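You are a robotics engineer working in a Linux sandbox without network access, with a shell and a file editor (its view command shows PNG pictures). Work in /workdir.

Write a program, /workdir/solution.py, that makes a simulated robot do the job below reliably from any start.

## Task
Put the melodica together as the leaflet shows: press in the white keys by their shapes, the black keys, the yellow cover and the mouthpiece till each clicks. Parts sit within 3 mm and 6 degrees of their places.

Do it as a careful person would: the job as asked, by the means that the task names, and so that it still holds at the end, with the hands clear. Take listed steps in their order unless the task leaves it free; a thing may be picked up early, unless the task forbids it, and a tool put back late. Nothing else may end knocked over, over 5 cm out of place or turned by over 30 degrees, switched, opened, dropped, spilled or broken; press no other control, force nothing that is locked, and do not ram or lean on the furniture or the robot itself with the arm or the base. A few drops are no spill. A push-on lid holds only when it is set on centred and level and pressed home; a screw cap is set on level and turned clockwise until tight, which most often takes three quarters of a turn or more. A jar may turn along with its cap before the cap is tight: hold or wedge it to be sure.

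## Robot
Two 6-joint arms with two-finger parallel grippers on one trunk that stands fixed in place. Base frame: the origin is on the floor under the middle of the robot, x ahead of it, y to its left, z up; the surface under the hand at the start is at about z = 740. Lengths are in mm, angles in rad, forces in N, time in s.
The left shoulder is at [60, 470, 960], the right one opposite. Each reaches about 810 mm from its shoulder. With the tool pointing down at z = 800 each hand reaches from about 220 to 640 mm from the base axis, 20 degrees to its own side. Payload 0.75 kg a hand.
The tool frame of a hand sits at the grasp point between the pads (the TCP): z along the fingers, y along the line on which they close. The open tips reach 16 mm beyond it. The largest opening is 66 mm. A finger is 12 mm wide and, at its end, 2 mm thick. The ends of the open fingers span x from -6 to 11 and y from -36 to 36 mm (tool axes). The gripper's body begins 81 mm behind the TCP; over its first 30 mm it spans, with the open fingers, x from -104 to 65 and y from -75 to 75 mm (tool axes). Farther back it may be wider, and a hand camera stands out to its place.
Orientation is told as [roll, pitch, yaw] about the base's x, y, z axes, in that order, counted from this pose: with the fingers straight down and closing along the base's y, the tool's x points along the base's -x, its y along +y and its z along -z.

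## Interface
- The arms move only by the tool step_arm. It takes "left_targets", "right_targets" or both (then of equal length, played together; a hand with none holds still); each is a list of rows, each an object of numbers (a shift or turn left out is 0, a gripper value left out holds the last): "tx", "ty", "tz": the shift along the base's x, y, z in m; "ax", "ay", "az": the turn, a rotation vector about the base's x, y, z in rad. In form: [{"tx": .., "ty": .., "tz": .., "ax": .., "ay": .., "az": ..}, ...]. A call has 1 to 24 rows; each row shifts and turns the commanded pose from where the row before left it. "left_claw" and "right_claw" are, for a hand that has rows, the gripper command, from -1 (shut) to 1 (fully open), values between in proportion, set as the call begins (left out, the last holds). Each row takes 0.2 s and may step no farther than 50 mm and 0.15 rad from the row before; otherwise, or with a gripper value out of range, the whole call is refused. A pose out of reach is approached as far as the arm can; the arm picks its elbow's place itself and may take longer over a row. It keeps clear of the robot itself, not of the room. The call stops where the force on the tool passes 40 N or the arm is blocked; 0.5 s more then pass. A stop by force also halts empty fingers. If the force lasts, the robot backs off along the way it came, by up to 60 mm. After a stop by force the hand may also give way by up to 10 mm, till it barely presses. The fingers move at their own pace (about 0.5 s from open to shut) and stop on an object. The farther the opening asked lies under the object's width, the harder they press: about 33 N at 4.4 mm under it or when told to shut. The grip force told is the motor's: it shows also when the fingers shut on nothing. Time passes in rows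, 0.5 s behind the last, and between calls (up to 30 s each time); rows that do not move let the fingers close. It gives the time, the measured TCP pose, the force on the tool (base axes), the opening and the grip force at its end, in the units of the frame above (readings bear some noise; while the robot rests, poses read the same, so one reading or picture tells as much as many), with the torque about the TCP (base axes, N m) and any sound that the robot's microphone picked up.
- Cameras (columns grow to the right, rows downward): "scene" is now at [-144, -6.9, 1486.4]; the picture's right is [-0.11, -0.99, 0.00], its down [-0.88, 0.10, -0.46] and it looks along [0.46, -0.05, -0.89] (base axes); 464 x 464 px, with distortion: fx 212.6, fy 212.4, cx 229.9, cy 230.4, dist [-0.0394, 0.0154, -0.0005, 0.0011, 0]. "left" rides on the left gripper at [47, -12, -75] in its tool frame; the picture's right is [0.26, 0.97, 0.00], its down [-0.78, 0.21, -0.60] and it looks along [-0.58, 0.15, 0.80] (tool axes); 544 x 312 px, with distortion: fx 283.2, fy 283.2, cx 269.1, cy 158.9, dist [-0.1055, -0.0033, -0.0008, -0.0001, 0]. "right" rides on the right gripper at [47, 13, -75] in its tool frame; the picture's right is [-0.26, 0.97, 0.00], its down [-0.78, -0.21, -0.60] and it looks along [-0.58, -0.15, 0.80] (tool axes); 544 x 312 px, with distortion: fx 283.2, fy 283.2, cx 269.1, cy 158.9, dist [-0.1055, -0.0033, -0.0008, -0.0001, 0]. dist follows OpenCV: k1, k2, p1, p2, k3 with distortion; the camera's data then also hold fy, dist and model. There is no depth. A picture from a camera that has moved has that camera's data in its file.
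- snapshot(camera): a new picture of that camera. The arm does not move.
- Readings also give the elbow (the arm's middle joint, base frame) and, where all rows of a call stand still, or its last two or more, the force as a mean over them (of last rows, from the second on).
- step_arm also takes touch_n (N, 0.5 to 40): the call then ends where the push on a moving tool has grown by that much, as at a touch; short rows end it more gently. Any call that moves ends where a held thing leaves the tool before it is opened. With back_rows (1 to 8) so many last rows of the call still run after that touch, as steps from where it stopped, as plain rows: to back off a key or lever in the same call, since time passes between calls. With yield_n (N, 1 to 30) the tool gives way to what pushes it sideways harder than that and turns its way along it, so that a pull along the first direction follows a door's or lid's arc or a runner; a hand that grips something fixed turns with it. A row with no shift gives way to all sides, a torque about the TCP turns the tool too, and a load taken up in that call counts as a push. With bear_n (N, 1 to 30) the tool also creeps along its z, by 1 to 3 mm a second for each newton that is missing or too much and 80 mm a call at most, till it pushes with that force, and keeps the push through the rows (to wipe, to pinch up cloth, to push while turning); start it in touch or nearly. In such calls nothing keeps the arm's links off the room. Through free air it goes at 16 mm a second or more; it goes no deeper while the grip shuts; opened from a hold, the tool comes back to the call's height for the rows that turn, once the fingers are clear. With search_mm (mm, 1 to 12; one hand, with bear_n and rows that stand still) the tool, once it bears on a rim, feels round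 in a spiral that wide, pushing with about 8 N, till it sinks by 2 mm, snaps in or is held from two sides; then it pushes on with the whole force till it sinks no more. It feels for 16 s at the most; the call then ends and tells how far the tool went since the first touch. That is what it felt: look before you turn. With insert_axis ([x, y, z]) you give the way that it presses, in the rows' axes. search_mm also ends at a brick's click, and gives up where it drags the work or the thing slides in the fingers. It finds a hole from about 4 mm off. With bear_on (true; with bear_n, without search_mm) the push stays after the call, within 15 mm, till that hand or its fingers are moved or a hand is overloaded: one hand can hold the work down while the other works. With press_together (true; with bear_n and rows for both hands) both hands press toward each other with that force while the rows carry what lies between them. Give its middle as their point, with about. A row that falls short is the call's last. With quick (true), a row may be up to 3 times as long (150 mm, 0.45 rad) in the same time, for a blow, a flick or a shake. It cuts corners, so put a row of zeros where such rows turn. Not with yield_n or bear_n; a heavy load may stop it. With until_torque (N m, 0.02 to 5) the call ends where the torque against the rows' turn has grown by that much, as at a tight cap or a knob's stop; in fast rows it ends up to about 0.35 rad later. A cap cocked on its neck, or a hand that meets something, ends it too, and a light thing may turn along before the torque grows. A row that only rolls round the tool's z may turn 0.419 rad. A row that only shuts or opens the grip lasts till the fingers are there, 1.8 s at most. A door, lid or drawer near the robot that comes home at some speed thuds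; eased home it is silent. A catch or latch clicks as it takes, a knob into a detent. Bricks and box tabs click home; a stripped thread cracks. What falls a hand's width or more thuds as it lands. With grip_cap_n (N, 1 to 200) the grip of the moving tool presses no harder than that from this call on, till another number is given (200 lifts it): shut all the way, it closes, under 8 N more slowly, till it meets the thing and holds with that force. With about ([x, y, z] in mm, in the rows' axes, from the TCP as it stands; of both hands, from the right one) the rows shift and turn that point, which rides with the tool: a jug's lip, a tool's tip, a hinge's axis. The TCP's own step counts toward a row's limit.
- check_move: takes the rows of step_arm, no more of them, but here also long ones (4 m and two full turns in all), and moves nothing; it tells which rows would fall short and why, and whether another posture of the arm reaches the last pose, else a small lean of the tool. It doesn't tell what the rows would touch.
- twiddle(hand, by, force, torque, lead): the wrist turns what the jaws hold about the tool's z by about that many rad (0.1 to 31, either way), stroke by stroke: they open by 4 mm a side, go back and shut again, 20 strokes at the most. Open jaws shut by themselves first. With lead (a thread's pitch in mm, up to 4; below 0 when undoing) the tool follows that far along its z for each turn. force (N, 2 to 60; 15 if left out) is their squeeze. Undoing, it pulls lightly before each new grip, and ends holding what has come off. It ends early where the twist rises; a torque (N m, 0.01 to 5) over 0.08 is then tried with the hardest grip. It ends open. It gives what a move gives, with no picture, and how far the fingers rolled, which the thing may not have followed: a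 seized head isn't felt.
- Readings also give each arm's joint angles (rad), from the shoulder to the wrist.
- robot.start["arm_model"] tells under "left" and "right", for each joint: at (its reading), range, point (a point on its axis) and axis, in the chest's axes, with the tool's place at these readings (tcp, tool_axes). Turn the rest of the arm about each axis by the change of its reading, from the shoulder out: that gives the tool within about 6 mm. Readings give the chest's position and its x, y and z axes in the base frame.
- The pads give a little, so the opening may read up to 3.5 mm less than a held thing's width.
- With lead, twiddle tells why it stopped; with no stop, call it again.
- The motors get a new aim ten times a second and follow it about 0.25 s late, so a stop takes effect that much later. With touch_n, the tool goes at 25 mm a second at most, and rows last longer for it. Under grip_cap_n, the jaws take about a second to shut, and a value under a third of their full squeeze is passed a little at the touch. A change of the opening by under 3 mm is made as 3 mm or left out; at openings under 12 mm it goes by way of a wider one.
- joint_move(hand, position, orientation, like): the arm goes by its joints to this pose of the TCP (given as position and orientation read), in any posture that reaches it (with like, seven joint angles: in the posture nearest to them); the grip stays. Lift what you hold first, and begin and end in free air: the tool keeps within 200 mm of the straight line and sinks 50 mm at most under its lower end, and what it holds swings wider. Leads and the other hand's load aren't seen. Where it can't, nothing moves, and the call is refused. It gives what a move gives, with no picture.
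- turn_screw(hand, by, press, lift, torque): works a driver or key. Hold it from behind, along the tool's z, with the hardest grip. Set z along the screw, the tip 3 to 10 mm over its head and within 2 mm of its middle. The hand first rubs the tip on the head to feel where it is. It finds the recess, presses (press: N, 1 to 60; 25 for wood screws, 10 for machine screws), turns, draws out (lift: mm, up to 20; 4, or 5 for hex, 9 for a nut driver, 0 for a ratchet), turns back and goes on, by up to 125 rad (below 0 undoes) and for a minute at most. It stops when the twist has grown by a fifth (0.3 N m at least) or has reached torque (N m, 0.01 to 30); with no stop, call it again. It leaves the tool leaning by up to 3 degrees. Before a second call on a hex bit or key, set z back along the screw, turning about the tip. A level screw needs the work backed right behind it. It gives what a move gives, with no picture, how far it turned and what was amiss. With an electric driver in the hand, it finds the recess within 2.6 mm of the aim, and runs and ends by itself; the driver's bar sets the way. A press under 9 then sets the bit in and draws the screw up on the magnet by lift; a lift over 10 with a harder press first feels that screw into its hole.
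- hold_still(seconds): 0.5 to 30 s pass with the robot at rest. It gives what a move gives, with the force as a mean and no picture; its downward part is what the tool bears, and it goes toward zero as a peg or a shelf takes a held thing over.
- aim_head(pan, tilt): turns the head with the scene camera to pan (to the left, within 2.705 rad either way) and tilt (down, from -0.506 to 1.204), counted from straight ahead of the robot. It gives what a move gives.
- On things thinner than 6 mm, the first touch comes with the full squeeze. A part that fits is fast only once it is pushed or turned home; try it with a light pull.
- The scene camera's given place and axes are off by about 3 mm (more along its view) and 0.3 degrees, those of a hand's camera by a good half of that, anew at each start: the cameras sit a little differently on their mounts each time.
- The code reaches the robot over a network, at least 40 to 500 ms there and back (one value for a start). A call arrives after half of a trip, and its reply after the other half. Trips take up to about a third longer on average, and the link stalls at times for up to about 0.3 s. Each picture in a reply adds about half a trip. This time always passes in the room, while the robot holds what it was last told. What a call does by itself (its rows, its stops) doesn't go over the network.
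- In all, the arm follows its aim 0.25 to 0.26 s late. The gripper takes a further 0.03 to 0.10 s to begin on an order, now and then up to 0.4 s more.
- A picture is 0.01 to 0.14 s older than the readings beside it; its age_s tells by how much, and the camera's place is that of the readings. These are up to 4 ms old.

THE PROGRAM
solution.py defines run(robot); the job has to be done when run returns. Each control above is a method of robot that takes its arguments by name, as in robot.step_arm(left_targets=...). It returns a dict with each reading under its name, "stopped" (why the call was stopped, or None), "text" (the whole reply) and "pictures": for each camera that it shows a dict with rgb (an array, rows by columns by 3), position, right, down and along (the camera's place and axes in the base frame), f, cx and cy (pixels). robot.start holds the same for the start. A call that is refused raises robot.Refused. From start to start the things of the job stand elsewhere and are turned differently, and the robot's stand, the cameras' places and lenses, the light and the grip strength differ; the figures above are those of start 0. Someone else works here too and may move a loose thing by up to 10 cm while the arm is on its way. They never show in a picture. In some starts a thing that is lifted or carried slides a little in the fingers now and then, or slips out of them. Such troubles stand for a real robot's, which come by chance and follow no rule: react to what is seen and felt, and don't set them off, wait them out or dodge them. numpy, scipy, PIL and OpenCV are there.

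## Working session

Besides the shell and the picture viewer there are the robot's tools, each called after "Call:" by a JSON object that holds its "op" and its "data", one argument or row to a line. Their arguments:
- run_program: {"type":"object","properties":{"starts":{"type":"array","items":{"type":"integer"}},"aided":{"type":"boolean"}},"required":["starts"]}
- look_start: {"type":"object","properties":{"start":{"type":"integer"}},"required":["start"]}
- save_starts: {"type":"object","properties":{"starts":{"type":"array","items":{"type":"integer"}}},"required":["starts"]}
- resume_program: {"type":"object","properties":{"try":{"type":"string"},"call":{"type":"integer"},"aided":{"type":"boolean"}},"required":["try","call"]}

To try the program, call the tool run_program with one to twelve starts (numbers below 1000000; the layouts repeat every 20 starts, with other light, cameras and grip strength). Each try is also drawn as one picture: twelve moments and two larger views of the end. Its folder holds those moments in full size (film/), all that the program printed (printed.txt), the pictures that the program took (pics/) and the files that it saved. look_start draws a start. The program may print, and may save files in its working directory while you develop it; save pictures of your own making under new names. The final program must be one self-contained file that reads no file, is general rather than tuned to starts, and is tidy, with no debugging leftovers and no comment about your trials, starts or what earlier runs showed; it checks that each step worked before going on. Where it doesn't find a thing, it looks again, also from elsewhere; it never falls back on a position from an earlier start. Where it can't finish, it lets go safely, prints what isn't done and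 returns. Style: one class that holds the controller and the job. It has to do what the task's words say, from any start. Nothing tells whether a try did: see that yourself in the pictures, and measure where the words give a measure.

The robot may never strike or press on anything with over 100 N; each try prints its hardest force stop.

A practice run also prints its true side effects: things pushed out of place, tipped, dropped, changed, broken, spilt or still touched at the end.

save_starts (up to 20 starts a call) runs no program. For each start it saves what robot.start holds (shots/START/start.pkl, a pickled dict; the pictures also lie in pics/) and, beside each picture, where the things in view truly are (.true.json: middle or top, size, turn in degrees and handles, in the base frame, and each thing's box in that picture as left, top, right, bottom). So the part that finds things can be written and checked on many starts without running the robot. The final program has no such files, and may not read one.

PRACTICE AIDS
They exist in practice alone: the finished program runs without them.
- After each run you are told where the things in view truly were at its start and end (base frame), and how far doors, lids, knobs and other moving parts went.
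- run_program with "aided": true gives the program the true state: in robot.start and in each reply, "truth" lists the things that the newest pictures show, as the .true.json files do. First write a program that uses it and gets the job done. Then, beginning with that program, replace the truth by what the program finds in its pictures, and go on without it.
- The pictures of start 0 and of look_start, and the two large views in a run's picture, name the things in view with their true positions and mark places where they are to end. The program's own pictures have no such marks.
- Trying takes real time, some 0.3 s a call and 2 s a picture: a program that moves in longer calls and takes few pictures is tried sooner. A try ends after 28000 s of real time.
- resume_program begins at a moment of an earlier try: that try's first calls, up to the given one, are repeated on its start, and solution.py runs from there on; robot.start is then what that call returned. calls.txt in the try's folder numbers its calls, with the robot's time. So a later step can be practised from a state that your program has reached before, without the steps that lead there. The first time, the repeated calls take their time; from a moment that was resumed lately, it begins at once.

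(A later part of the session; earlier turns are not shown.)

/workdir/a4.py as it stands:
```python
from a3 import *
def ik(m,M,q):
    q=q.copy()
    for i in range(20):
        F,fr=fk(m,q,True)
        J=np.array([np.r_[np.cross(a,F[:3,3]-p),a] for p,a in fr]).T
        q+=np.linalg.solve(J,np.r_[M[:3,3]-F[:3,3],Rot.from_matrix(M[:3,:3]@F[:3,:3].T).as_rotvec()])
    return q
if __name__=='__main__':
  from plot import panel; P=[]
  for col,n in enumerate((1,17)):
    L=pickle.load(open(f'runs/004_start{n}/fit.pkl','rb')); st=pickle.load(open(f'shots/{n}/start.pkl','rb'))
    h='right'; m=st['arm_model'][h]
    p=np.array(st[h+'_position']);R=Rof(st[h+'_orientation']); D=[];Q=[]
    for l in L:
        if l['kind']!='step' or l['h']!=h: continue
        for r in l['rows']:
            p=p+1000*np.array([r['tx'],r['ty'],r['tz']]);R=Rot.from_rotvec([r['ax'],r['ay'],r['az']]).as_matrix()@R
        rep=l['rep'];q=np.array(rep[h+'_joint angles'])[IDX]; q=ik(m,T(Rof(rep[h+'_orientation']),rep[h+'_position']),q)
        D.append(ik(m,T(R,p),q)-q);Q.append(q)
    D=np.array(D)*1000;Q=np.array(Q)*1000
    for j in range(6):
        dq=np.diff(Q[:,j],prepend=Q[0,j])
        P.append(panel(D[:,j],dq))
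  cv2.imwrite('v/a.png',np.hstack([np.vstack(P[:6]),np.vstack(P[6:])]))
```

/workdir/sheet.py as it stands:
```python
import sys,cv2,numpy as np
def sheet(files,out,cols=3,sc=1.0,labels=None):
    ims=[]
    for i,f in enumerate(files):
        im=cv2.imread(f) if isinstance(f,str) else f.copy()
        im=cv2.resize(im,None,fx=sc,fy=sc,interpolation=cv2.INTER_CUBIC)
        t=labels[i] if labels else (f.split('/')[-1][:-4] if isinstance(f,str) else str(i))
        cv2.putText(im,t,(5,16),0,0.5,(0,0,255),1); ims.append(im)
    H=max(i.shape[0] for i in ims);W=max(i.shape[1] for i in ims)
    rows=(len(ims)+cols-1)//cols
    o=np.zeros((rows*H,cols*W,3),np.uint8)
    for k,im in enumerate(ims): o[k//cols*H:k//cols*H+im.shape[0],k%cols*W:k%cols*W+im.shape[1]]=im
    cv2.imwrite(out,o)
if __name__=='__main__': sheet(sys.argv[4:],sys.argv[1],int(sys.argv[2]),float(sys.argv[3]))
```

```bash
cd /workdir; mkdir -p src; cat > src/p1_geometry.py <<'E'
"""Assemble the melodica with two arms, guided by model fits in the camera pictures.

Lengths are in mm and angles in rad; a pose is a 4 x 4 matrix. The body's frame
has x from the mouthpiece end along the keyboard, y toward the back wall and z
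up from the table. Each part's frame lies parallel to it once the part is home.
"""
import itertools
from types import SimpleNamespace as Record

import cv2
import numpy as np
from scipy.spatial import ConvexHull, cKDTree
from scipy.spatial.transform import Rotation

cv2.setNumThreads(1)
norm = np.linalg.norm
DEG = np.pi / 180
UP = np.array([0.0, 0.0, 1.0])
HANDS = ("left", "right")
OTHER = {"left": "right", "right": "left"}
SIDE = {"left": 1.0, "right": -1.0}


# ---------------------------------------------------------------- poses

def pose(shift=(0, 0, 0), turn=(0, 0, 0)):
    """A pose from a shift and a rotation vector or matrix."""
    turn = np.asarray(turn, float)
    result = np.eye(4)
    result[:3, :3] = turn if turn.ndim == 2 else cv2.Rodrigues(turn)[0]
    result[:3, 3] = shift
    return result


def inverse(p):
    result = np.zeros_like(p)
    result[..., :3, :3] = np.swapaxes(p[..., :3, :3], -1, -2)
    result[..., :3, 3] = -np.einsum("...ji,...j->...i", p[..., :3, :3], p[..., :3, 3])
    result[..., 3, 3] = 1
    return result


def twist(p):
    """Shift and rotation vector of a pose, as six numbers."""
    r = p[:3, :3]
    sine = np.array([r[2, 1] - r[1, 2], r[0, 2] - r[2, 0], r[1, 0] - r[0, 1]]) / 2
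    cosine = (np.trace(r) - 1) / 2
    if cosine < -0.9:
        return np.r_[p[:3, 3], Rotation.from_matrix(r).as_rotvec()]
    size = norm(sine) + 1e-15
    return np.r_[p[:3, 3], sine * np.arctan2(size, cosine) / size]


def untwist(six):
    return pose(six[:3], six[3:])


def carry(p, points):
    """Points given in the frame p, told in its parent frame."""
    return np.asarray(points, float) @ p[:3, :3].T + p[:3, 3]


def shifted(p, shift):
    """The pose moved along its parent's axes."""
    result = p.copy()
    result[..., :3, 3] += shift
    return result


def flat_pose(x, y, z, yaw):
    return pose((x, y, z), (0, 0, yaw))


def yaw_of(p):
    return np.arctan2(p[1, 0], p[0, 0])


def blend(a, b, share):
    return a @ untwist(share * twist(inverse(a) @ b))


def apart(a, b):
    """Distance and angle between two poses."""
    six = twist(inverse(a) @ b)
    return norm(six[:3]), norm(six[3:])


def unit(v):
    return v / (norm(v, axis=-1, keepdims=True) + 1e-12)


def rotations(axis, angles):
    """Rotation matrices about a coordinate axis, for an array of angles."""
    angles = np.asarray(angles, float)
    result = np.zeros(angles.shape + (3, 3))
    i, j = (axis + 1) % 3, (axis + 2) % 3
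    result[..., axis, axis] = 1
    result[..., i, i] = result[..., j, j] = np.cos(angles)
    result[..., j, i] = np.sin(angles)
    result[..., i, j] = -result[..., j, i]
    return result


FINGERS_DOWN = np.diag([-1.0, 1.0, -1.0])


def tool_pose(position, orientation=(0, 0, 0)):
    """A tool pose from a position and roll, pitch and yaw as the robot tells them."""
    return pose(position, Rotation.from_euler("xyz", orientation).as_matrix() @ FINGERS_DOWN)


# ---------------------------------------------------------------- arm kinematics

SHOULDER = {"left": np.array([60.0, 470.0, 960.0]), "right": np.array([60.0, -470.0, 960.0])}
UPPER_ARM, ELBOW_SKEW, FOREARM, HAND_LENGTH = 305.85, 0.19595, 300.0, 199.75
JOINT_LOW = np.array([-2.0, -1.2, 0.40, -2.9, 0.16, -2.92])
JOINT_HIGH = np.array([2.0, 1.19, 2.85, 2.9, 2.12, 2.92])


def forward(hand, q):
    """Tool pose, elbow and wrist for joint angles (any leading dimensions)."""
    q = np.asarray(q, float)
    swing = rotations(2, q[..., 0])
    fore = swing @ rotations(1, q[..., 1] + q[..., 2])
    elbow = SHOULDER[hand] + UPPER_ARM * (swing @ rotations(1, q[..., 1] + ELBOW_SKEW))[..., 2]
    wrist = elbow + FOREARM * fore[..., 2]
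    tool = np.zeros(q.shape[:-1] + (4, 4))
    tool[..., :3, :3] = (fore @ rotations(2, q[..., 3]) @ rotations(1, q[..., 4])
                         @ rotations(2, q[..., 5]))
    tool[..., :3, 3] = wrist + HAND_LENGTH * tool[..., :3, 2]
    tool[..., 3, 3] = 1
    return tool, elbow, wrist


def backward(hand, tool):
    """Joint angles for tool poses, elbow up and wrist bent down."""
    reach = tool[..., :3, 3] - HAND_LENGTH * tool[..., :3, 2] - SHOULDER[hand]
    q = np.zeros(tool.shape[:-2] + (6,))
    q[..., 0] = np.arctan2(reach[..., 1], reach[..., 0])
    cosine = ((reach ** 2).sum(-1) - UPPER_ARM ** 2 - FOREARM ** 2) / (2 * UPPER_ARM * FOREARM)
    bend = np.arccos(np.clip(cosine, -1, 1))
    q[..., 1] = (np.arctan2(norm(reach[..., :2], axis=-1), reach[..., 2]) - ELBOW_SKEW
                 - np.arctan2(FOREARM * np.sin(bend), UPPER_ARM + FOREARM * np.cos(bend)))
    q[..., 2] = bend + ELBOW_SKEW
    fore = rotations(2, q[..., 0]) @ rotations(1, q[..., 1] + q[..., 2])
    rest = np.swapaxes(fore, -1, -2) @ tool[..., :3, :3]
    q[..., 3] = np.arctan2(rest[..., 1, 2], rest[..., 0, 2])
    q[..., 4] = np.arccos(np.clip(rest[..., 2, 2], -1, 1))
    q[..., 5] = np.arctan2(rest[..., 2, 1], -rest[..., 2, 0])
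    return q


def joint_room(q):
    """How far the joints are from their nearest limit; below zero out of reach."""
    return np.minimum(q - JOINT_LOW, JOINT_HIGH - q).min(-1)


def weight_torque(q):
    """About what the arm's own weight asks of each joint, in N m."""
    fore = q[..., 1] + q[..., 2]
    s, c = np.sin(fore), np.cos(fore)
    s4, c4, s5, c5 = np.sin(q[..., 3]), np.cos(q[..., 3]), np.sin(q[..., 4]), np.cos(q[..., 4])
    torque = np.zeros_like(q)
    torque[..., 2] = 3.4 * s + 0.74 * (s * c5 + c * c4 * s5)
    torque[..., 1] = 6.1 * np.sin(q[..., 1] + ELBOW_SKEW) + torque[..., 2]
    torque[..., 3] = -0.74 * s * s4 * s5
    torque[..., 4] = 0.74 * (c * s5 + s * c4 * c5)
    return torque


# ---------------------------------------------------------------- solids

def solid(points):
    """The convex hull of points: its corners, face planes and edges."""
    points = np.asarray(points, float)
    hull = ConvexHull(points)
    edges, faces = [], []
    for i, (simplex, neighbours) in enumerate(zip(hull.simplices, hull.neighbors)):
        for k, j in enumerate(neighbours):
            if j > i and hull.equations[i, :3] @ hull.equations[j, :3] < 0.99999:
                edges.append(points[np.delete(simplex, k)])
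                faces.append(hull.equations[[i, j], :3])
    planes = np.unique(hull.equations.round(5) + 0.0, axis=0)
    return Record(corners=points[hull.vertices], planes=planes,
                  edges=np.array(edges), faces=np.array(faces))


def corners_of(xs, ys, zs):
    return np.array(list(itertools.product(xs, ys, zs)), float)


def box(xs, ys, zs):
    return solid(corners_of(xs, ys, zs))


def ring(centre, axis, radius, count=12):
    """Points on a circle or ellipse round a coordinate axis."""
    angles = np.arange(count) * 2 * np.pi / count
    first, second = np.broadcast_to(radius, 2)
    points = np.tile(np.asarray(centre, float), (count, 1))
    points[:, (axis + 1) % 3] += first * np.cos(angles)
    points[:, (axis + 2) % 3] += second * np.sin(angles)
    return points


def placed(one, p):
    """A solid carried to a pose, without its edges."""
    normals = one.planes[:, :3] @ p[:3, :3].T
    return Record(corners=carry(p, one.corners),
                  planes=np.c_[normals, one.planes[:, 3] - normals @ p[:3, 3]])


def outside(one, points):
    """How far points lie outside a solid at least; below zero within it."""
    return (points @ one.planes[:, :3].T + one.planes[:, 3]).max(-1)


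def hidden(points, eye, solids, grow=-0.05):
    """Which points one of the solids hides from the eye."""
    result = np.zeros(len(points), bool)
    for one in solids:
        near = points @ one.planes[:, :3].T + one.planes[:, 3] - grow
        far = one.planes[:, :3] @ eye + one.planes[:, 3] - grow
        slope = near - far
        crossing = near / np.where(np.abs(slope) < 1e-9, 1e-9, slope)
        enter = np.where(slope > -1e-9, crossing, 0).max(1)
        leave = np.where(slope <= -1e-9, crossing, 1).min(1)
        result |= np.maximum(enter, 0) < np.minimum(leave, 1)
    return result


def shape_of(solids, step):
    """A union of solids with points strung along its outer edges."""
    rows = []
    for one in solids:
        for (a, b), faces in zip(one.edges, one.faces):
            count = max(1, int(round(norm(b - a) / step)))
            along = unit(b - a)
            across = unit(np.cross(faces, along))
            across *= -np.sign((across * faces[::-1]).sum(1))[:, None]
            offsets = one.corners - a
            across *= np.where(np.abs(offsets @ faces.T) < 0.01, offsets @ across.T, 0).max(0)[:, None]
            points = a + np.outer((np.arange(count) + 0.5) / count, b - a)
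            for other in solids:
                if other is not one:
                    points = points[outside(other, points) > 0.06]
            rows += [np.r_[point, along, faces.ravel(), across.ravel()] for point in points]
    rows = np.array(rows)
    faces = rows[:, 6:12].reshape(-1, 2, 3)
    corners = np.vstack([one.corners for one in solids])
    return Record(solids=solids, points=rows[:, :3], along=rows[:, 3:6], faces=faces,
                  across=rows[:, 12:].reshape(-1, 2, 3), corners=corners,
                  sharp=(faces[:, 0] * faces[:, 1]).sum(1) < 0.3,
                  middle=(corners.min(0) + corners.max(0)) / 2)
E
cat > a7.py <<'E'
exec(open('src/p1_geometry.py').read())
import pickle
from scipy.optimize import least_squares
np.set_printoptions(precision=2,suppress=True,linewidth=200)
for n in range(0,20,4):
    st=pickle.load(open(f'shots/{n}/start.pkl','rb')); m=st['arm_model']['left']; P=np.array(m['point'])
    print(P[1],norm(P[3]-P[1]).round(2),norm(P[5]-P[3]).round(2),norm(m['tcp']-P[5]).round(2),st['pictures']['left']['f'],st['pictures']['left']['cx'],st['pictures']['scene']['f'],st['pictures']['scene']['position'])
for n in (1,17):
    L=pickle.load(open(f'runs/004_start{n}/fit.pkl','rb'))
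    for h in HANDS:
        C=[l for l in L if l['kind']=='snap' and l['h']==h]
        TT=np.array([tool_pose(s['rep'][h+'_position'],s['rep'][h+'_orientation']) for s in C])
        Q=backward(h,TT); s_=-SIDE[h]
        QR=np.array([np.array(s['rep'][h+'_joint angles'])[[0,1,3,4,5,6]]*[s_,1,1,s_,1,s_] for s in C])
        CR=np.array([pose(s['pic']['position'],Rotation.from_matrix(np.array([s['pic'][k] for k in('right','down','along')]).T).as_matrix()) for s in C])
        XX=inverse(TT)@CR; X=pose(XX[:,:3,3].mean(0),Rotation.from_matrix(XX[:,:3,:3]).mean().as_matrix())
        print(n,h,'q diff',np.median(Q-QR,0)*1000,'X',twist(X).round(4).tolist(),np.std([twist(inverse(X)@x) for x in XX],0)*[1,1,1,1000,1000,1000])
        Q2=backward(h,CR@inverse(X)); print('  mad',np.median(abs(Q-QR),0)*1000,np.median(abs(Q2-QR),0)*1000)
        Q=Q2
        CT=inverse(np.array([pose(s['rt'][3:],s['rt'][:3]) for s in C])); CT[:,2,3]+=7
        for play in (0.002,0.004,0.008):
          B=np.zeros_like(Q)
          for i in range(1,len(Q)): B[i]=np.clip(B[i-1]+(Q[i]-Q[i-1])/play,-1,1)
          G=weight_torque(Q)
          def res(p):
            M=untwist(p[12:18])@forward(h,Q+p[:6]+p[18:24]*G+p[24:30]*B+p[30:36]*(Q-Q.mean(0)))[0]@untwist(p[6:12])@X
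            return np.c_[M[:,:3,3]-CT[:,:3,3],Rotation.from_matrix(M[:,:3,:3]@CT[:,:3,:3].transpose(0,2,1)).as_rotvec()*57.3]
          for gain in (1e-6,.02):
            sig=np.r_[[.05]*6,[3]*3,[.005]*3,[2]*3,[.002]*3,[.02]*6,[.005]*6,[gain]*6]
            r=least_squares(lambda p:np.r_[(res(p)*[1,1,1,3,3,3]).ravel(),p/sig*.5],np.zeros(36),x_scale=sig,loss='cauchy')
            e=res(r.x); ok=np.abs(e).max(1)<5; ok[0]=0; a=ok&(np.arange(len(e))<22); b=ok&~a
            print('  ',play,e[a].std(0),e[b].std(0),'bl',r.x[24:30]*1000)
          if play==.004: print('     off',r.x[:6]*57.3,'cam',r.x[6:9],r.x[9:12]*57.3,'base',r.x[12:15],r.x[15:18]*57.3,'g',r.x[18:24]*57.3,'gain',r.x[30:]*100)
E
python3 a7.py
```

```text
[ 60. 470.   0.] 305.85 300.0 199.73 283.2 269.1 212.6 [-144.    -6.9 1486.4]
[ 60. 470.   0.] 305.82 300.04 199.73 283.2 269.1 181.3 [-131.9   -7.1 1499.9]
[ 60. 470.   0.] 305.87 300.0 199.74 283.2 269.1 184.0 [-140.7   -3.5 1489.2]
[ 60. 470.   0.] 305.82 299.99 199.73 283.2 269.1 202.2 [-140.8  -10.  1489.8]
[ 60. 470.   0.] 305.85 300.03 199.83 283.2 269.1 196.8 [-135.    -2.1 1495.6]
1 left q diff [-0.18 -0.2   0.64  0.57 -0.89 -0.86] X [46.3067, -12.2457, -74.9603, -0.543, -0.418, 1.2641] [0.45 0.42 0.51 2.32 2.15 1.67]
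  mad [0.37 0.45 1.26 0.71 0.97 0.86] [0.49 1.07 2.16 2.06 2.44 1.43]
   0.002 [0.4  0.58 0.43 0.06 0.06 0.05] [0. 0. 0. 0. 0. 0.] bl [ 0.26 -0.2   0.56  0.12  1.23 -0.21]
   0.002 [0.21 0.26 0.23 0.06 0.06 0.05] [0. 0. 0. 0. 0. 0.] bl [-0.04 -0.15  0.29 -0.18  0.48 -0.11]
   0.004 [0.41 0.59 0.44 0.06 0.06 0.05] [0. 0. 0. 0. 0. 0.] bl [ 0.26 -0.1   0.63  0.11  1.26 -0.21]
   0.004 [0.21 0.26 0.23 0.06 0.06 0.05] [0. 0. 0. 0. 0. 0.] bl [-0.04 -0.15  0.29 -0.19  0.47 -0.11]
     off [-0.66 -0.84 -0.43  2.58  1.48  2.07] cam [0.2  1.66 3.13] [-0.36 -0.29  0.02] base [7.91 0.26 0.61] [ 0.08  0.01 -0.05] g [0.   0.08 0.1  0.1  0.18 0.  ] gain [1.69 1.68 1.95 0.3  0.89 0.11]
   0.008 [0.41 0.59 0.44 0.06 0.06 0.05] [0. 0. 0. 0. 0. 0.] bl [ 0.25 -0.06  0.67  0.1   1.27 -0.27]
   0.008 [0.21 0.26 0.23 0.06 0.06 0.05] [0. 0. 0. 0. 0. 0.] bl [-0.05 -0.14  0.3  -0.2   0.47 -0.18]
1 right q diff [ 0.29 -0.16  0.44 -0.53 -0.79  1.34] X [47.1479, 13.5115, -75.8851, -0.4472, -0.5808, 1.7592] [0.25 0.34 0.23 1.31 1.73 1.36]
  mad [0.44 0.36 0.84 0.77 1.33 1.45] [0.52 0.52 0.61 0.76 1.08 1.32]
   0.002 [0.69 0.87 0.48 0.1  0.09 0.04] [0.16 0.15 0.17 0.02 0.04 0.02] bl [ 0.34  0.43  0.15  0.11  0.21 -0.03]
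   0.002 [0.42 0.37 0.23 0.08 0.08 0.08] [0.13 0.16 0.14 0.02 0.04 0.02] bl [ 0.03  0.03 -0.02 -0.42  0.05 -0.16]
   0.004 [0.7  0.87 0.48 0.11 0.09 0.04] [0.16 0.15 0.17 0.02 0.04 0.02] bl [0.31 0.47 0.19 0.35 0.29 0.01]
   0.004 [0.42 0.37 0.23 0.08 0.08 0.08] [0.13 0.16 0.14 0.02 0.04 0.02] bl [ 0.01  0.05  0.01 -0.38  0.1  -0.2 ]
     off [-0.45 -0.97  0.11  0.8  -0.61 -1.89] cam [ 2.31 -1.75 -2.11] [-0.05 -0.26 -0.02] base [ 1.83 -3.1   1.09] [-0.13 -0.02  0.03] g [ 0.    0.1  -0.05  0.16  0.15 -0.  ] gain [1.73 1.6  2.09 0.62 1.15 0.2 ]
   0.008 [0.63 0.83 0.46 0.11 0.09 0.05] [0.2  0.16 0.18 0.02 0.04 0.03] bl [0.7  0.5  0.46 0.73 0.7  0.15]
   0.008 [0.41 0.37 0.23 0.08 0.09 0.08] [0.14 0.16 0.15 0.02 0.04 0.02] bl [-0.    0.09  0.11 -0.37  0.17 -0.41]
17 left q diff [ 0.11 -0.24  0.35  0.43 -0.49 -1.21] X [46.3808, -12.1544, -74.8882, -0.5443, -0.417, 1.2639] [0.44 0.5  0.51 2.58 2.69 2.07]
  mad [0.41 0.55 0.76 0.79 0.94 1.21] [0.43 0.72 1.76 2.83 1.58 2.77]
   0.002 [0.43 0.72 0.38 0.07 0.06 0.05] [0. 0. 0. 0. 0. 0.] bl [ 0.59 -0.09  0.77 -0.06  1.2  -0.01]
   0.002 [0.2  0.33 0.16 0.08 0.05 0.07] [0. 0. 0. 0. 0. 0.] bl [-0.11 -0.07  0.48 -0.08  0.49  0.02]
   0.004 [0.43 0.72 0.37 0.07 0.06 0.05] [0. 0. 0. 0. 0. 0.] bl [ 0.59 -0.08  0.79 -0.06  1.21 -0.01]
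   0.004 [0.2  0.33 0.16 0.08 0.05 0.07] [0. 0. 0. 0. 0. 0.] bl [-0.11 -0.07  0.48 -0.08  0.49  0.02]
     off [-0.53 -1.47  0.43  1.61 -0.91 -0.82] cam [ 3.66 -0.34  0.5 ] [-0.14 -0.17 -0.01] base [-0.63 -1.01  1.22] [0.01 0.16 0.01] g [-0.    0.12 -0.11 -0.09  0.76  0.  ] gain [ 1.81  1.47  1.82 -0.3   1.24  0.11]
   0.008 [0.43 0.72 0.37 0.07 0.06 0.05] [0. 0. 0. 0. 0. 0.] bl [ 0.59 -0.07  0.8  -0.06  1.23 -0.01]
   0.008 [0.2  0.33 0.16 0.08 0.05 0.07] [0. 0. 0. 0. 0. 0.] bl [-0.11 -0.07  0.48 -0.08  0.5   0.02]
17 right q diff [ 0.43  0.08  0.03 -1.11 -0.83  1.05] X [47.0959, 13.4992, -75.8873, -0.4486, -0.5795, 1.7587] [0.29 0.27 0.28 1.5  1.46 1.21]
  mad [0.63 0.56 0.78 1.29 0.93 1.11] [0.66 0.41 0.89 1.39 1.19 1.76]
   0.002 [0.78 0.76 0.56 0.11 0.11 0.04] [0.17 0.15 0.16 0.04 0.04 0.03] bl [ 0.29 -0.47  0.04 -0.71  0.29 -0.05]
   0.002 [0.4  0.28 0.25 0.09 0.07 0.08] [0.16 0.12 0.16 0.04 0.04 0.03] bl [ 0.05 -0.15 -0.08 -0.57  0.1  -0.06]
   0.004 [0.79 0.76 0.58 0.11 0.1  0.04] [0.16 0.14 0.16 0.04 0.04 0.03] bl [ 0.3  -0.55  0.06 -0.59  0.36 -0.02]
   0.004 [0.39 0.28 0.25 0.09 0.07 0.08] [0.16 0.13 0.16 0.04 0.04 0.03] bl [ 0.07 -0.16 -0.11 -0.61  0.09 -0.07]
     off [-1.06 -2.91  0.32  3.58  3.51 -0.5 ] cam [-1.36 -1.09  1.97] [-0.17 -0.17 -0.01] base [ 2.67 -6.58  4.1 ] [-0.02  0.7   0.04] g [-0.    0.31 -0.34 -0.09  0.87 -0.  ] gain [1.52 0.38 2.48 0.37 1.71 0.21]
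   0.008 [0.7  0.69 0.61 0.11 0.09 0.05] [0.2  0.17 0.16 0.04 0.05 0.03] bl [ 0.84 -0.71  0.22 -0.23  0.88  0.18]
   0.008 [0.38 0.29 0.25 0.09 0.07 0.08] [0.15 0.13 0.16 0.04 0.04 0.03] bl [ 0.16 -0.21 -0.15 -0.47  0.09 -0.15]
```

```bash
cd /workdir; cat > a7.py <<'E'
exec(open('src/p1_geometry.py').read())
import pickle
from scipy.optimize import least_squares
np.set_printoptions(precision=2,suppress=True,linewidth=200)
cam=lambda p:pose(p['position'],Rotation.from_matrix(np.array([p[k] for k in('right','down','along')]).T).as_matrix())
for h in HANDS:
    XS=[]
    for n in range(20):
        st=pickle.load(open(f'shots/{n}/start.pkl','rb')); XS.append(twist(inverse(tool_pose(st[h+'_position'],st[h+'_orientation']))@cam(st['pictures'][h])))
    print(h,np.mean(XS,0).round(4).tolist(),np.std(XS,0)*[1,1,1,1e3,1e3,1e3])
for n in (1,17):
    L=pickle.load(open(f'runs/004_start{n}/fit.pkl','rb'))
    for h in HANDS:
        C=[l for l in L if l['kind']=='snap' and l['h']==h]
        TT=np.array([tool_pose(s['rep'][h+'_position'],s['rep'][h+'_orientation']) for s in C])
        CR=np.array([cam(s['pic']) for s in C])
        XX=inverse(TT)@CR; X=pose(XX[:,:3,3].mean(0),Rotation.from_matrix(XX[:,:3,:3]).mean().as_matrix())
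        if h=='right': print('small X',np.mean([twist(x) for x in XX[24:]],0).round(4).tolist(),np.std([twist(inverse(X)@x) for x in XX[24:]],0)*[1,1,1,1000,1000,1000])
        Q=backward(h,CR@inverse(X))
        CT=inverse(np.array([pose(s['rt'][3:],s['rt'][:3]) for s in C])); B0=np.array([453 if n==1 else 403,-18,757]); G=weight_torque(Q)
        def res(p):
            M=untwist(p[12:18])@forward(h,Q+p[:6]+p[18:24]*G)[0]@untwist(p[6:12])@X
            return np.c_[M[:,:3,3]-((CT[:,:3,3]-B0)*(1+p[24])+B0+[0,0,7+p[25]]),Rotation.from_matrix(M[:,:3,:3]@CT[:,:3,:3].transpose(0,2,1)).as_rotvec()*57.3]
        for base in (1e-3,1):
            sig=np.r_[[.05]*6,[3]*3,[.005]*3,[2*base]*3,[.002*base]*3,[.02]*6,.1,5]
            w=np.where(np.arange(len(Q))<22,1,.2)[:,None]
            r=least_squares(lambda p:np.r_[(res(p)*w*[1,1,1,4,4,4]).ravel(),p/sig*.3],np.zeros(26),x_scale=sig,loss='cauchy')
            e=res(r.x); ok=np.abs(e).max(1)<5; a=ok&(np.arange(len(e))<22)
            print(n,h,e[a].std(0),'pitch',22*(1+r.x[24]),'z',764+r.x[25])
            print('     off',r.x[:6]*57.3,'cam',r.x[6:9],r.x[9:12]*57.3,'base',r.x[12:15],r.x[15:18]*57.3,'g',r.x[18:24]*57.3)
E
python3 a7.py
```

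```text
left [46.3673, -12.2032, -74.9223, -0.5433, -0.4183, 1.2643] [0.2  0.14 0.2  1.15 1.14 1.05]
right [47.0703, 13.4299, -75.8649, -0.4476, -0.5822, 1.7594] [0.15 0.14 0.18 1.55 1.45 1.43]
1 left [0.7  1.69 0.56 0.17 0.07 0.04] pitch 21.590376450982824 z 755.5707368823527
     off [-0.07  3.26 -2.38  2.68  1.12  2.64] cam [-1.8   1.84  2.72] [-0.29 -0.12  0.02] base [ 0. -0.  0.] [ 0.  0. -0.] g [-0.   -0.16  0.15 -0.37 -0.13  0.  ]
1 left [0.2  0.21 0.25 0.04 0.04 0.04] pitch 21.517907705639786 z 765.4178682492462
     off [-0.64 -0.03  0.1   2.56  1.17  2.05] cam [-1.19  1.9   2.13] [-0.3  -0.27  0.02] base [ 9.9   0.48 -0.23] [ 0.13 -0.05 -0.09] g [ 0.    0.   -0.02 -0.23 -0.04  0.  ]
small X [47.167, 13.511, -75.856, -0.4467, -0.5808, 1.7593] [0.18 0.27 0.14 0.66 0.8  0.53]
1 right [0.19 0.61 0.28 0.07 0.07 0.03] pitch 21.556080361196646 z 763.3505283178199
     off [-0.66  0.73 -0.72  0.83 -0.75 -2.15] cam [ 0.99 -1.87 -3.82] [-0.02 -0.19 -0.02] base [0. 0. 0.] [-0.  0.  0.] g [ 0.   -0.04  0.07 -0.41 -0.11  0.  ]
1 right [0.18 0.23 0.19 0.05 0.07 0.03] pitch 21.540715537333423 z 765.0157360610931
     off [-0.46 -0.09  0.15  0.93 -0.78 -1.92] cam [ 1.21 -1.81 -3.27] [-0.   -0.24 -0.02] base [ 3.54 -1.76 -0.16] [-0.08 -0.05  0.07] g [-0.    0.01 -0.05 -0.27 -0.12  0.  ]
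17 left [0.28 0.46 0.23 0.08 0.06 0.05] pitch 21.45592774188667 z 760.1187897217491
     off [-0.37  0.97 -0.7   1.54 -1.35 -0.66] cam [1.65 0.12 1.13] [-0.09 -0.06 -0.01] base [ 0. -0.  0.] [ 0.  0. -0.] g [-0.   -0.05  0.06  0.09  0.27 -0.  ]
17 left [0.15 0.17 0.17 0.04 0.04 0.04] pitch 21.50093569443404 z 764.2514873620668
     off [-0.51 -0.25 -0.01  1.63 -1.25 -0.81] cam [ 2.22  0.05 -0.33] [-0.12 -0.14 -0.01] base [-0.12 -1.32 -0.04] [ 0.    0.16 -0.  ] g [-0.    0.    0.04  0.06  0.03 -0.  ]
small X [47.0877, 13.4812, -75.8214, -0.4484, -0.5794, 1.759] [0.2  0.15 0.14 0.7  0.66 0.57]
17 right [0.67 2.02 0.64 0.4  0.33 0.1 ] pitch 21.558085457287586 z 762.9874978776344
     off [-2.49  1.86 -1.77  3.76  3.64 -2.03] cam [-4.24 -2.34 -1.71] [-0.44  0.21 -0.02] base [ 0. -0.  0.] [0. 0. 0.] g [-0.   -0.11 -0.11 -0.85 -0.7   0.  ]
17 right [0.27 0.21 0.2  0.04 0.06 0.03] pitch 21.522862475753634 z 764.2579940194702
     off [-1.17 -1.03 -0.16  3.63  3.47 -0.63] cam [-2.41 -1.22  0.3 ] [-0.13 -0.17 -0.01] base [ 4.2  -2.34 -0.04] [0.1  0.66 0.07] g [-0.    0.04 -0.07 -0.26  0.01  0.  ]
```

```bash
cd /workdir
cat > src/p3_vision.py <<'E'


# ---------------------------------------------------------------- cameras

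def camera_pose(picture):
    axes = np.array([picture["right"], picture["down"], picture["along"]], float).T
    return pose(picture["position"], Rotation.from_matrix(axes).as_matrix())


def lens_of(picture):
    """fx, fy, cx, cy and the distortion's k1, k2, p1, p2."""
    return np.r_[picture["f"], picture.get("fy", picture["f"]), picture["cx"], picture["cy"],
                 np.asarray(picture.get("dist", np.zeros(5)), float)[:4]]


def project(lens, points):
    """Pixels of points given in the camera's frame; those out of its field land far off."""
    fx, fy, cx, cy, k1, k2, p1, p2 = lens
    depth = np.maximum(points[..., 2], 2.0)
    x, y = points[..., 0] / depth, points[..., 1] / depth
    r2 = np.minimum(x * x + y * y, 2.4)
    radial = 1 + k1 * r2 + k2 * r2 * r2
    near = r2 < 2.4
    return np.stack([fx * (x * radial + near * (2 * p1 * x * y + p2 * (r2 + 2 * x * x))) + cx,
                     fy * (y * radial + near * (p1 * (r2 + 2 * y * y) + 2 * p2 * x * y)) + cy], -1)


def pixels_of(view, points):
    return project(view.lens, carry(inverse(view.pose), points))


def rays_of(lens, pixels):
    matrix = np.array([[lens[0], 0, lens[2]], [0, lens[1], lens[3]], [0, 0, 1]])
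    flat = cv2.undistortPointsIter(np.asarray(pixels, float).reshape(-1, 1, 2), matrix,
                                   lens[4:].copy(), None, None, (3, 30, 1e-9)).reshape(-1, 2)
    return np.c_[flat, np.ones(len(flat))]


def on_level(view, pixels, z):
    """Where the rays through pixels meet the level z."""
    rays = rays_of(view.lens, pixels) @ view.pose[:3, :3].T
    eye = view.pose[:3, 3]
    return eye + rays * ((z - eye[2]) / np.minimum(rays[:, 2:], -1e-3))


def sample(image, pixels, border=0.0):
    """The image's values at pixels of any array shape."""
    flat = np.asarray(pixels, np.float32).reshape(-1, 2)
    count = len(flat)
    grid = np.vstack([flat, np.zeros((256 - count % 256, 2), np.float32)]).reshape(-1, 256, 2)
    values = cv2.remap(image, grid, None, cv2.INTER_LINEAR,
                       borderMode=cv2.BORDER_CONSTANT, borderValue=(border,) * 3)
    return values.reshape((-1,) + image.shape[2:])[:count].reshape(pixels.shape[:-1] + image.shape[2:])


def silhouette(view, solids, p=None):
    """Mask of the pixels that solids cover when they stand at the pose p."""
    relative = inverse(view.pose) if p is None else inverse(view.pose) @ p
    mask = np.zeros(view.rgb.shape[:2], np.uint8)
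    share = np.linspace(0, 1, 6)[:-1, None, None]
    for one in solids:
        corners = carry(relative, one.corners)
        front, back = corners[corners[:, 2] >= 4], corners[corners[:, 2] < 4]
        if not len(front):
            continue
        cut = (front[:, None, 2:] - 4) / (front[:, None, 2:] - back[None, :, 2:])
        front = np.vstack([front, (front[:, None] + cut * (back[None] - front[:, None])).reshape(-1, 3)])
        hull = cv2.convexHull((front[:, :2] / front[:, 2:]).astype(np.float32))[:, 0]
        rim = (hull + share * (np.roll(hull, -1, 0) - hull)).transpose(1, 0, 2).reshape(-1, 2)
        rim = project(view.lens, np.c_[rim, np.ones(len(rim))])
        cv2.fillPoly(mask, [np.round(np.clip(rim, -3e4, 3e4) * 16).astype(np.int32)], 1, shift=4)
    return mask


def grown(mask, radius):
    return cv2.dilate(mask.astype(np.uint8), disc(radius))


def disc(radius):
    return cv2.getStructuringElement(cv2.MORPH_ELLIPSE, (2 * radius + 1, 2 * radius + 1))


def pixel_slopes(lens, relative, points):
    """Pixels of a thing's points, and how they move with a shift along each of its axes."""
    seen = carry(relative, points)
    pixels = project(lens, seen)
    moved = project(lens, seen[:, None] + 0.01 * relative[:3, :3].T)
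    return pixels, (moved - pixels[:, None]) / 0.01


# ---------------------------------------------------------------- edge fitting

def visible_edges(view, shape, p, creases=True, screens=()):
    """The shape's edge points that the view should show, with their pixels and normals."""
    relative = inverse(view.pose) @ p
    eye = inverse(relative)[:3, 3]
    facing = np.einsum("nfk,nk->nf", shape.faces, eye - shape.points) > 0
    outline = facing[:, 0] != facing[:, 1]
    index = np.flatnonzero(outline | (creases & shape.sharp & facing.all(1)))
    seen = carry(relative, shape.points[index])
    index = index[(seen[:, 2] > 15) & (sample(view.clear, project(view.lens, seen)) > 0.99)]
    index = index[~hidden(shape.points[index], eye, shape.solids)]
    if len(screens):
        index = index[~hidden(carry(p, shape.points[index]), view.pose[:3, 3], screens, 0.6)]
    points = shape.points[index]
    pixels, slopes = pixel_slopes(view.lens, relative, points)
    tangent = unit(np.einsum("nk,nkc->nc", shape.along[index], slopes))
    normal = tangent[:, ::-1] * [1, -1]
    widths = np.einsum("nfk,nkc,nc->nf", shape.across[index], slopes, normal)
    rise = np.where(facing[index], shape.faces[index] @ p[2, :3], -2)
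    normal = normal * np.where(widths[np.arange(len(index)), rise.argmax(1)] > 0, -1, 1)[:, None]
    return Record(points=points, pixels=pixels, normal=normal, tangent=tangent,
                  slope=np.einsum("nkc,nc->nk", slopes, normal), outline=outline[index],
                  lit=rise.max(1) > 0.75, sharp=shape.sharp[index],
                  width=np.where(facing[index], np.abs(widths), 99).min(1))


def edge_offsets(view, edges, reach, tone):
    """How far along its normal each edge lies in the picture, and how plain it is there."""
    steps = np.arange(-np.ceil(reach) - 1, np.ceil(reach) + 1.1, 0.5)
    line = edges.pixels[:, None] + steps[:, None] * edges.normal[:, None]
    beside = np.array([-1.2, 0, 1.2])[:, None, None, None] * edges.tangent[:, None]
    profile = sample(view.rgb, line + beside).mean(0)
    change = profile[:, 2:] - profile[:, :-2]
    strength = norm(change, axis=-1)
    brighter = change.sum(-1) > 0
    if tone == "dark":
        strength = strength * brighter * np.clip(0.3 / (profile[:, :-2].max(-1) + 0.02), 0.4, 1.6)
    elif tone == "light":
        strength = strength * ~(brighter & edges.lit[:, None])
    strength = strength * (sample(view.clear, line[:, 1:-1]) > 0.5)
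    before, middle, after = strength[:, :-2], strength[:, 1:-1], strength[:, 2:]
    peak = (middle >= before) & (middle > after) & (before > 0) & (after > 0) & (middle > 0.025)
    merit = peak * np.sqrt(middle) * np.exp(-0.7 * (steps[2:-2] / reach) ** 2)
    best = np.arange(len(merit)), merit.argmax(1)
    bend = np.minimum(before[best] - 2 * middle[best] + after[best], -1e-6)
    offset = steps[2:-2][best[1]] + np.clip(0.25 * (before[best] - after[best]) / bend, -0.3, 0.3)
    return offset, middle[best] * peak[best]


def edge_equations(view, shape, p, reach, tone, screens=()):
    """One equation in the pose's twist for each visible edge point, with its weight."""
    edges = visible_edges(view, shape, p, tone != "dark", screens)
    offset, strength = edge_offsets(view, edges, reach, tone)
    weight = np.clip(strength / 0.12, 0, 1)
    if tone != "dark":
        weight = weight * np.where(edges.sharp & (edges.width < 2.5), np.where(edges.lit, 0.5, 0.05), 1)
    if tone == "light" and reach > 3:
        weight = weight * np.where(edges.lit, 1, 0.3)
    return Record(rows=np.c_[edges.slope, np.cross(edges.points, edges.slope)], offset=offset,
                  weight=weight, edges=edges)


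def stiffness(shift, turn):
    """Information matrix of a pose that is known to so many mm and degrees."""
    return np.diag(np.r_[np.broadcast_to(shift, 3), np.broadcast_to(turn, 3) * DEG] ** -2.0)


def fit_edges(views, shape, start, prior, tone, reaches=(8, 5, 3, 2, 2), screens=(), mean=None):
    """Refine a shape's pose so that its edges lie on those in the views.

    The prior, an information matrix in the shape's axes, pulls toward mean
    (the start if left out). The result's share tells how much of the visible
    outline was found where the pose has it.
    """
    p, mean = start, start if mean is None else mean
    information, count, share = prior, 0, 0.0
    for reach in reaches:
        found = [edge_equations(view, shape, p, reach, tone, screens) for view in views]
        rows, offset, weight = (np.concatenate([getattr(one, name) for one in found])
                                for name in ("rows", "offset", "weight"))
        count = len(offset)
        if count < 8:
            return Record(pose=p, share=0.0, count=count, information=prior)
        drift = twist(inverse(mean) @ p)
        step = np.zeros(6)
        for scale in np.maximum(reach * np.array([0.6, 0.4, 0.25, 0.2]), 0.4):
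            trust = weight / (1 + ((offset - rows @ step) / scale) ** 2) ** 2 / max(scale, 0.6) ** 2
            information = prior + rows.T @ (rows * trust[:, None])
            step = np.linalg.solve(information, rows.T @ (trust * offset) - prior @ drift)
        p = p @ untwist(step)
        share = np.mean((weight > 0) * np.exp(-0.5 * ((offset - rows @ step) / 0.9) ** 2))
    return Record(pose=p, share=share, count=count, information=information)


# ---------------------------------------------------------------- the hole plate

def dark_spots(view):
    """Centres of the small dark spots that lie on an even, pale ground."""
    grey = view.rgb.mean(2)
    ground = cv2.morphologyEx(cv2.GaussianBlur(grey, (0, 0), 1), cv2.MORPH_CLOSE, np.ones((27, 27)))
    count, labels, stats, _ = cv2.connectedComponentsWithStats((grey < 0.66 * ground).astype(np.uint8))
    height, width = grey.shape
    spots = []
    for i in range(1, count):
        x, y, w, h, area = stats[i]
        if (not 3 <= area <= 500 or max(w, h) > 3 * min(w, h) or area < 0.45 * w * h
                or min(x, y, width - x - w, height - y - h) < 4):
            continue
        window = np.s_[y - 4:y + h + 4, x - 4:x + w + 4]
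        inner = grown(labels[window] == i, 2) > 0
        rim = (grown(inner, 1) > 0) & ~inner
        level = np.median(grey[window][rim])
        colour = view.rgb[window][rim].mean(0)
        if grey[window][rim].min() < 0.72 * level or level < 0.3 or np.ptp(colour) > 0.27 * colour.max():
            continue
        weight = np.clip((0.87 - grey[window] / level) / 0.45, 0, 1) * inner
        if weight.sum() > 0.8:
            rows, columns = np.mgrid[window]
            spots.append([(weight * columns).sum() / weight.sum(), (weight * rows).sum() / weight.sum()])
    return np.array(spots).reshape(-1, 2)


def fit_points(lens, relative, points, pixels):
    """Refine a thing's pose in the camera's frame from its points' pixels."""
    information = np.eye(6)
    for _ in range(4):
        seen, slopes = pixel_slopes(lens, relative, points)
        slopes = slopes.transpose(0, 2, 1)
        rows = np.concatenate([slopes, np.cross(points[:, None], slopes)], -1).reshape(-1, 6)
        information = rows.T @ rows + stiffness(60, 15)
        relative = relative @ untwist(np.linalg.solve(information, rows.T @ (pixels - seen).ravel()))
    return relative, information


def match_holes(view, spots, body, slack):
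    """Tell which holes the spots are, when the body is known to within slack mm."""
    if len(spots) < 9:
        return None
    local = carry(inverse(body), on_level(view, spots, body[2, 3] + PLATE_Z))
    near = (np.abs(local[:, 0]) < 115 + slack) & (np.abs(local[:, 1]) < 55 + slack)
    spots, local = spots[near], local[near, :2]
    if len(spots) < 9:
        return None
    tree = cKDTree(HOLES[:, :2])
    guesses = []
    for anchor in np.argsort(norm(local - np.median(local, 0), axis=1))[:2]:
        for hole in tree.query_ball_point(local[anchor], slack):
            tries = []
            for turn, scale in itertools.product(np.linspace(-0.15, 0.15, 9), (0.92, 1, 1.08)):
                moved = scale * (local - local[anchor]) @ rotations(2, turn)[:2, :2] + HOLES[hole, :2]
                gap, index = tree.query(moved)
                tries.append((np.exp(-gap ** 2 / 14).sum(), gap < 4, index))
            guesses.append(max(tries, key=lambda one: one[0]))
    best = None
    for _, good, index in sorted(guesses, key=lambda one: -one[0])[:8]:
        relative = inverse(view.pose) @ body
        for limit in (4.0, 2.5, 1.5, 0.8):
            if good.sum() < 6:
                break
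            relative, _ = fit_points(view.lens, relative, HOLES[index[good]], spots[good])
            gap, index = cKDTree(project(view.lens, carry(relative, HOLES))).query(spots)
            good = gap < limit
        else:
            if good.sum() >= max(9, 0.75 * len(spots)) and (best is None or good.sum() > len(best.pixels)):
                best = Record(relative=relative, points=HOLES[index[good]], pixels=spots[good])
    return best
E
cat > dev.py <<'E'
import glob,pickle,json,time,sys
for f in sorted(glob.glob('/workdir/src/p*.py')): exec(compile(open(f).read(),f,'exec'))
from sheet import sheet
np.set_printoptions(precision=2,suppress=True,linewidth=200)
def mkview(pic,p=None):
    rgb=pic['rgb'].astype(np.float32)/255
    clear=np.zeros(rgb.shape[:2],np.float32); clear[3:-3,3:-3]=1
    return Record(rgb=rgb,lens=lens_of(pic),pose=camera_pose(pic) if p is None else p,clear=clear)
def draw(view,items,sc=2,crop=None,screens=()):
    im=cv2.resize(np.clip(view.rgb*255,0,255).astype(np.uint8)[:,:,::-1],None,fx=sc,fy=sc,interpolation=cv2.INTER_CUBIC)
    allp=[]
    for k,(shape,p) in enumerate(items):
        e=visible_edges(view,shape,p,True,screens); allp.append(e.pixels)
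        for u in (e.pixels+.5)*sc-.5: cv2.circle(im,tuple(np.round(u*16).astype(int)),16,[(0,0,255),(255,0,255),(255,0,0),(0,255,255)][k%4],-1,cv2.LINE_AA,4)
    if crop:
        u=np.vstack(allp)*sc; c=(u.min(0)+u.max(0))/2 if len(u) else np.array(im.shape[1::-1])/2
        im=cv2.getRectSubPix(im,crop,tuple(map(float,np.round(c))))
    return im
E
cat > a8.py <<'E'
from dev import *
L=pickle.load(open('runs/005_start1/log.pkl','rb'))
F=[l for l in L if l['tag']=='fing']
def grid(im,sc):
    im=cv2.resize((255*(im/255.)**.6).astype(np.uint8)[:,:,::-1],None,fx=sc,fy=sc,interpolation=cv2.INTER_CUBIC)
    return im
# inner face of each finger, rectified on its plane, tool frame
ims=[]
for l in (F[0],F[6]):
    h=l['h']; v=mkview(l['pic']); v.pose=inverse(tool_pose(l['rep'][h+'_position'],l['rep'][h+'_orientation']))@v.pose
    for s in (1,-1):
        X,Z=np.meshgrid(np.arange(-35,35,.16),np.arange(-60,25,.16))
        im=(sample(v.rgb,pixels_of(v,np.stack([X,s*(33+0*Z),Z],-1)))**.5*255).astype(np.uint8)[:,:,::-1].copy()
        for x in range(-30,31,10): cv2.line(im,(int((x+35)/.16),0),(int((x+35)/.16),999),(0,0,255) if x==0 else (255,100,0))
        for z in range(-50,21,10): cv2.line(im,(0,int((z+60)/.16)),(999,int((z+60)/.16)),(0,0,255) if z==0 else (255,100,0))
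        ims.append(im)
sheet(ims,'v/a.jpg',4,1)
E
python3 a8.py
```

```text
(no output)
```

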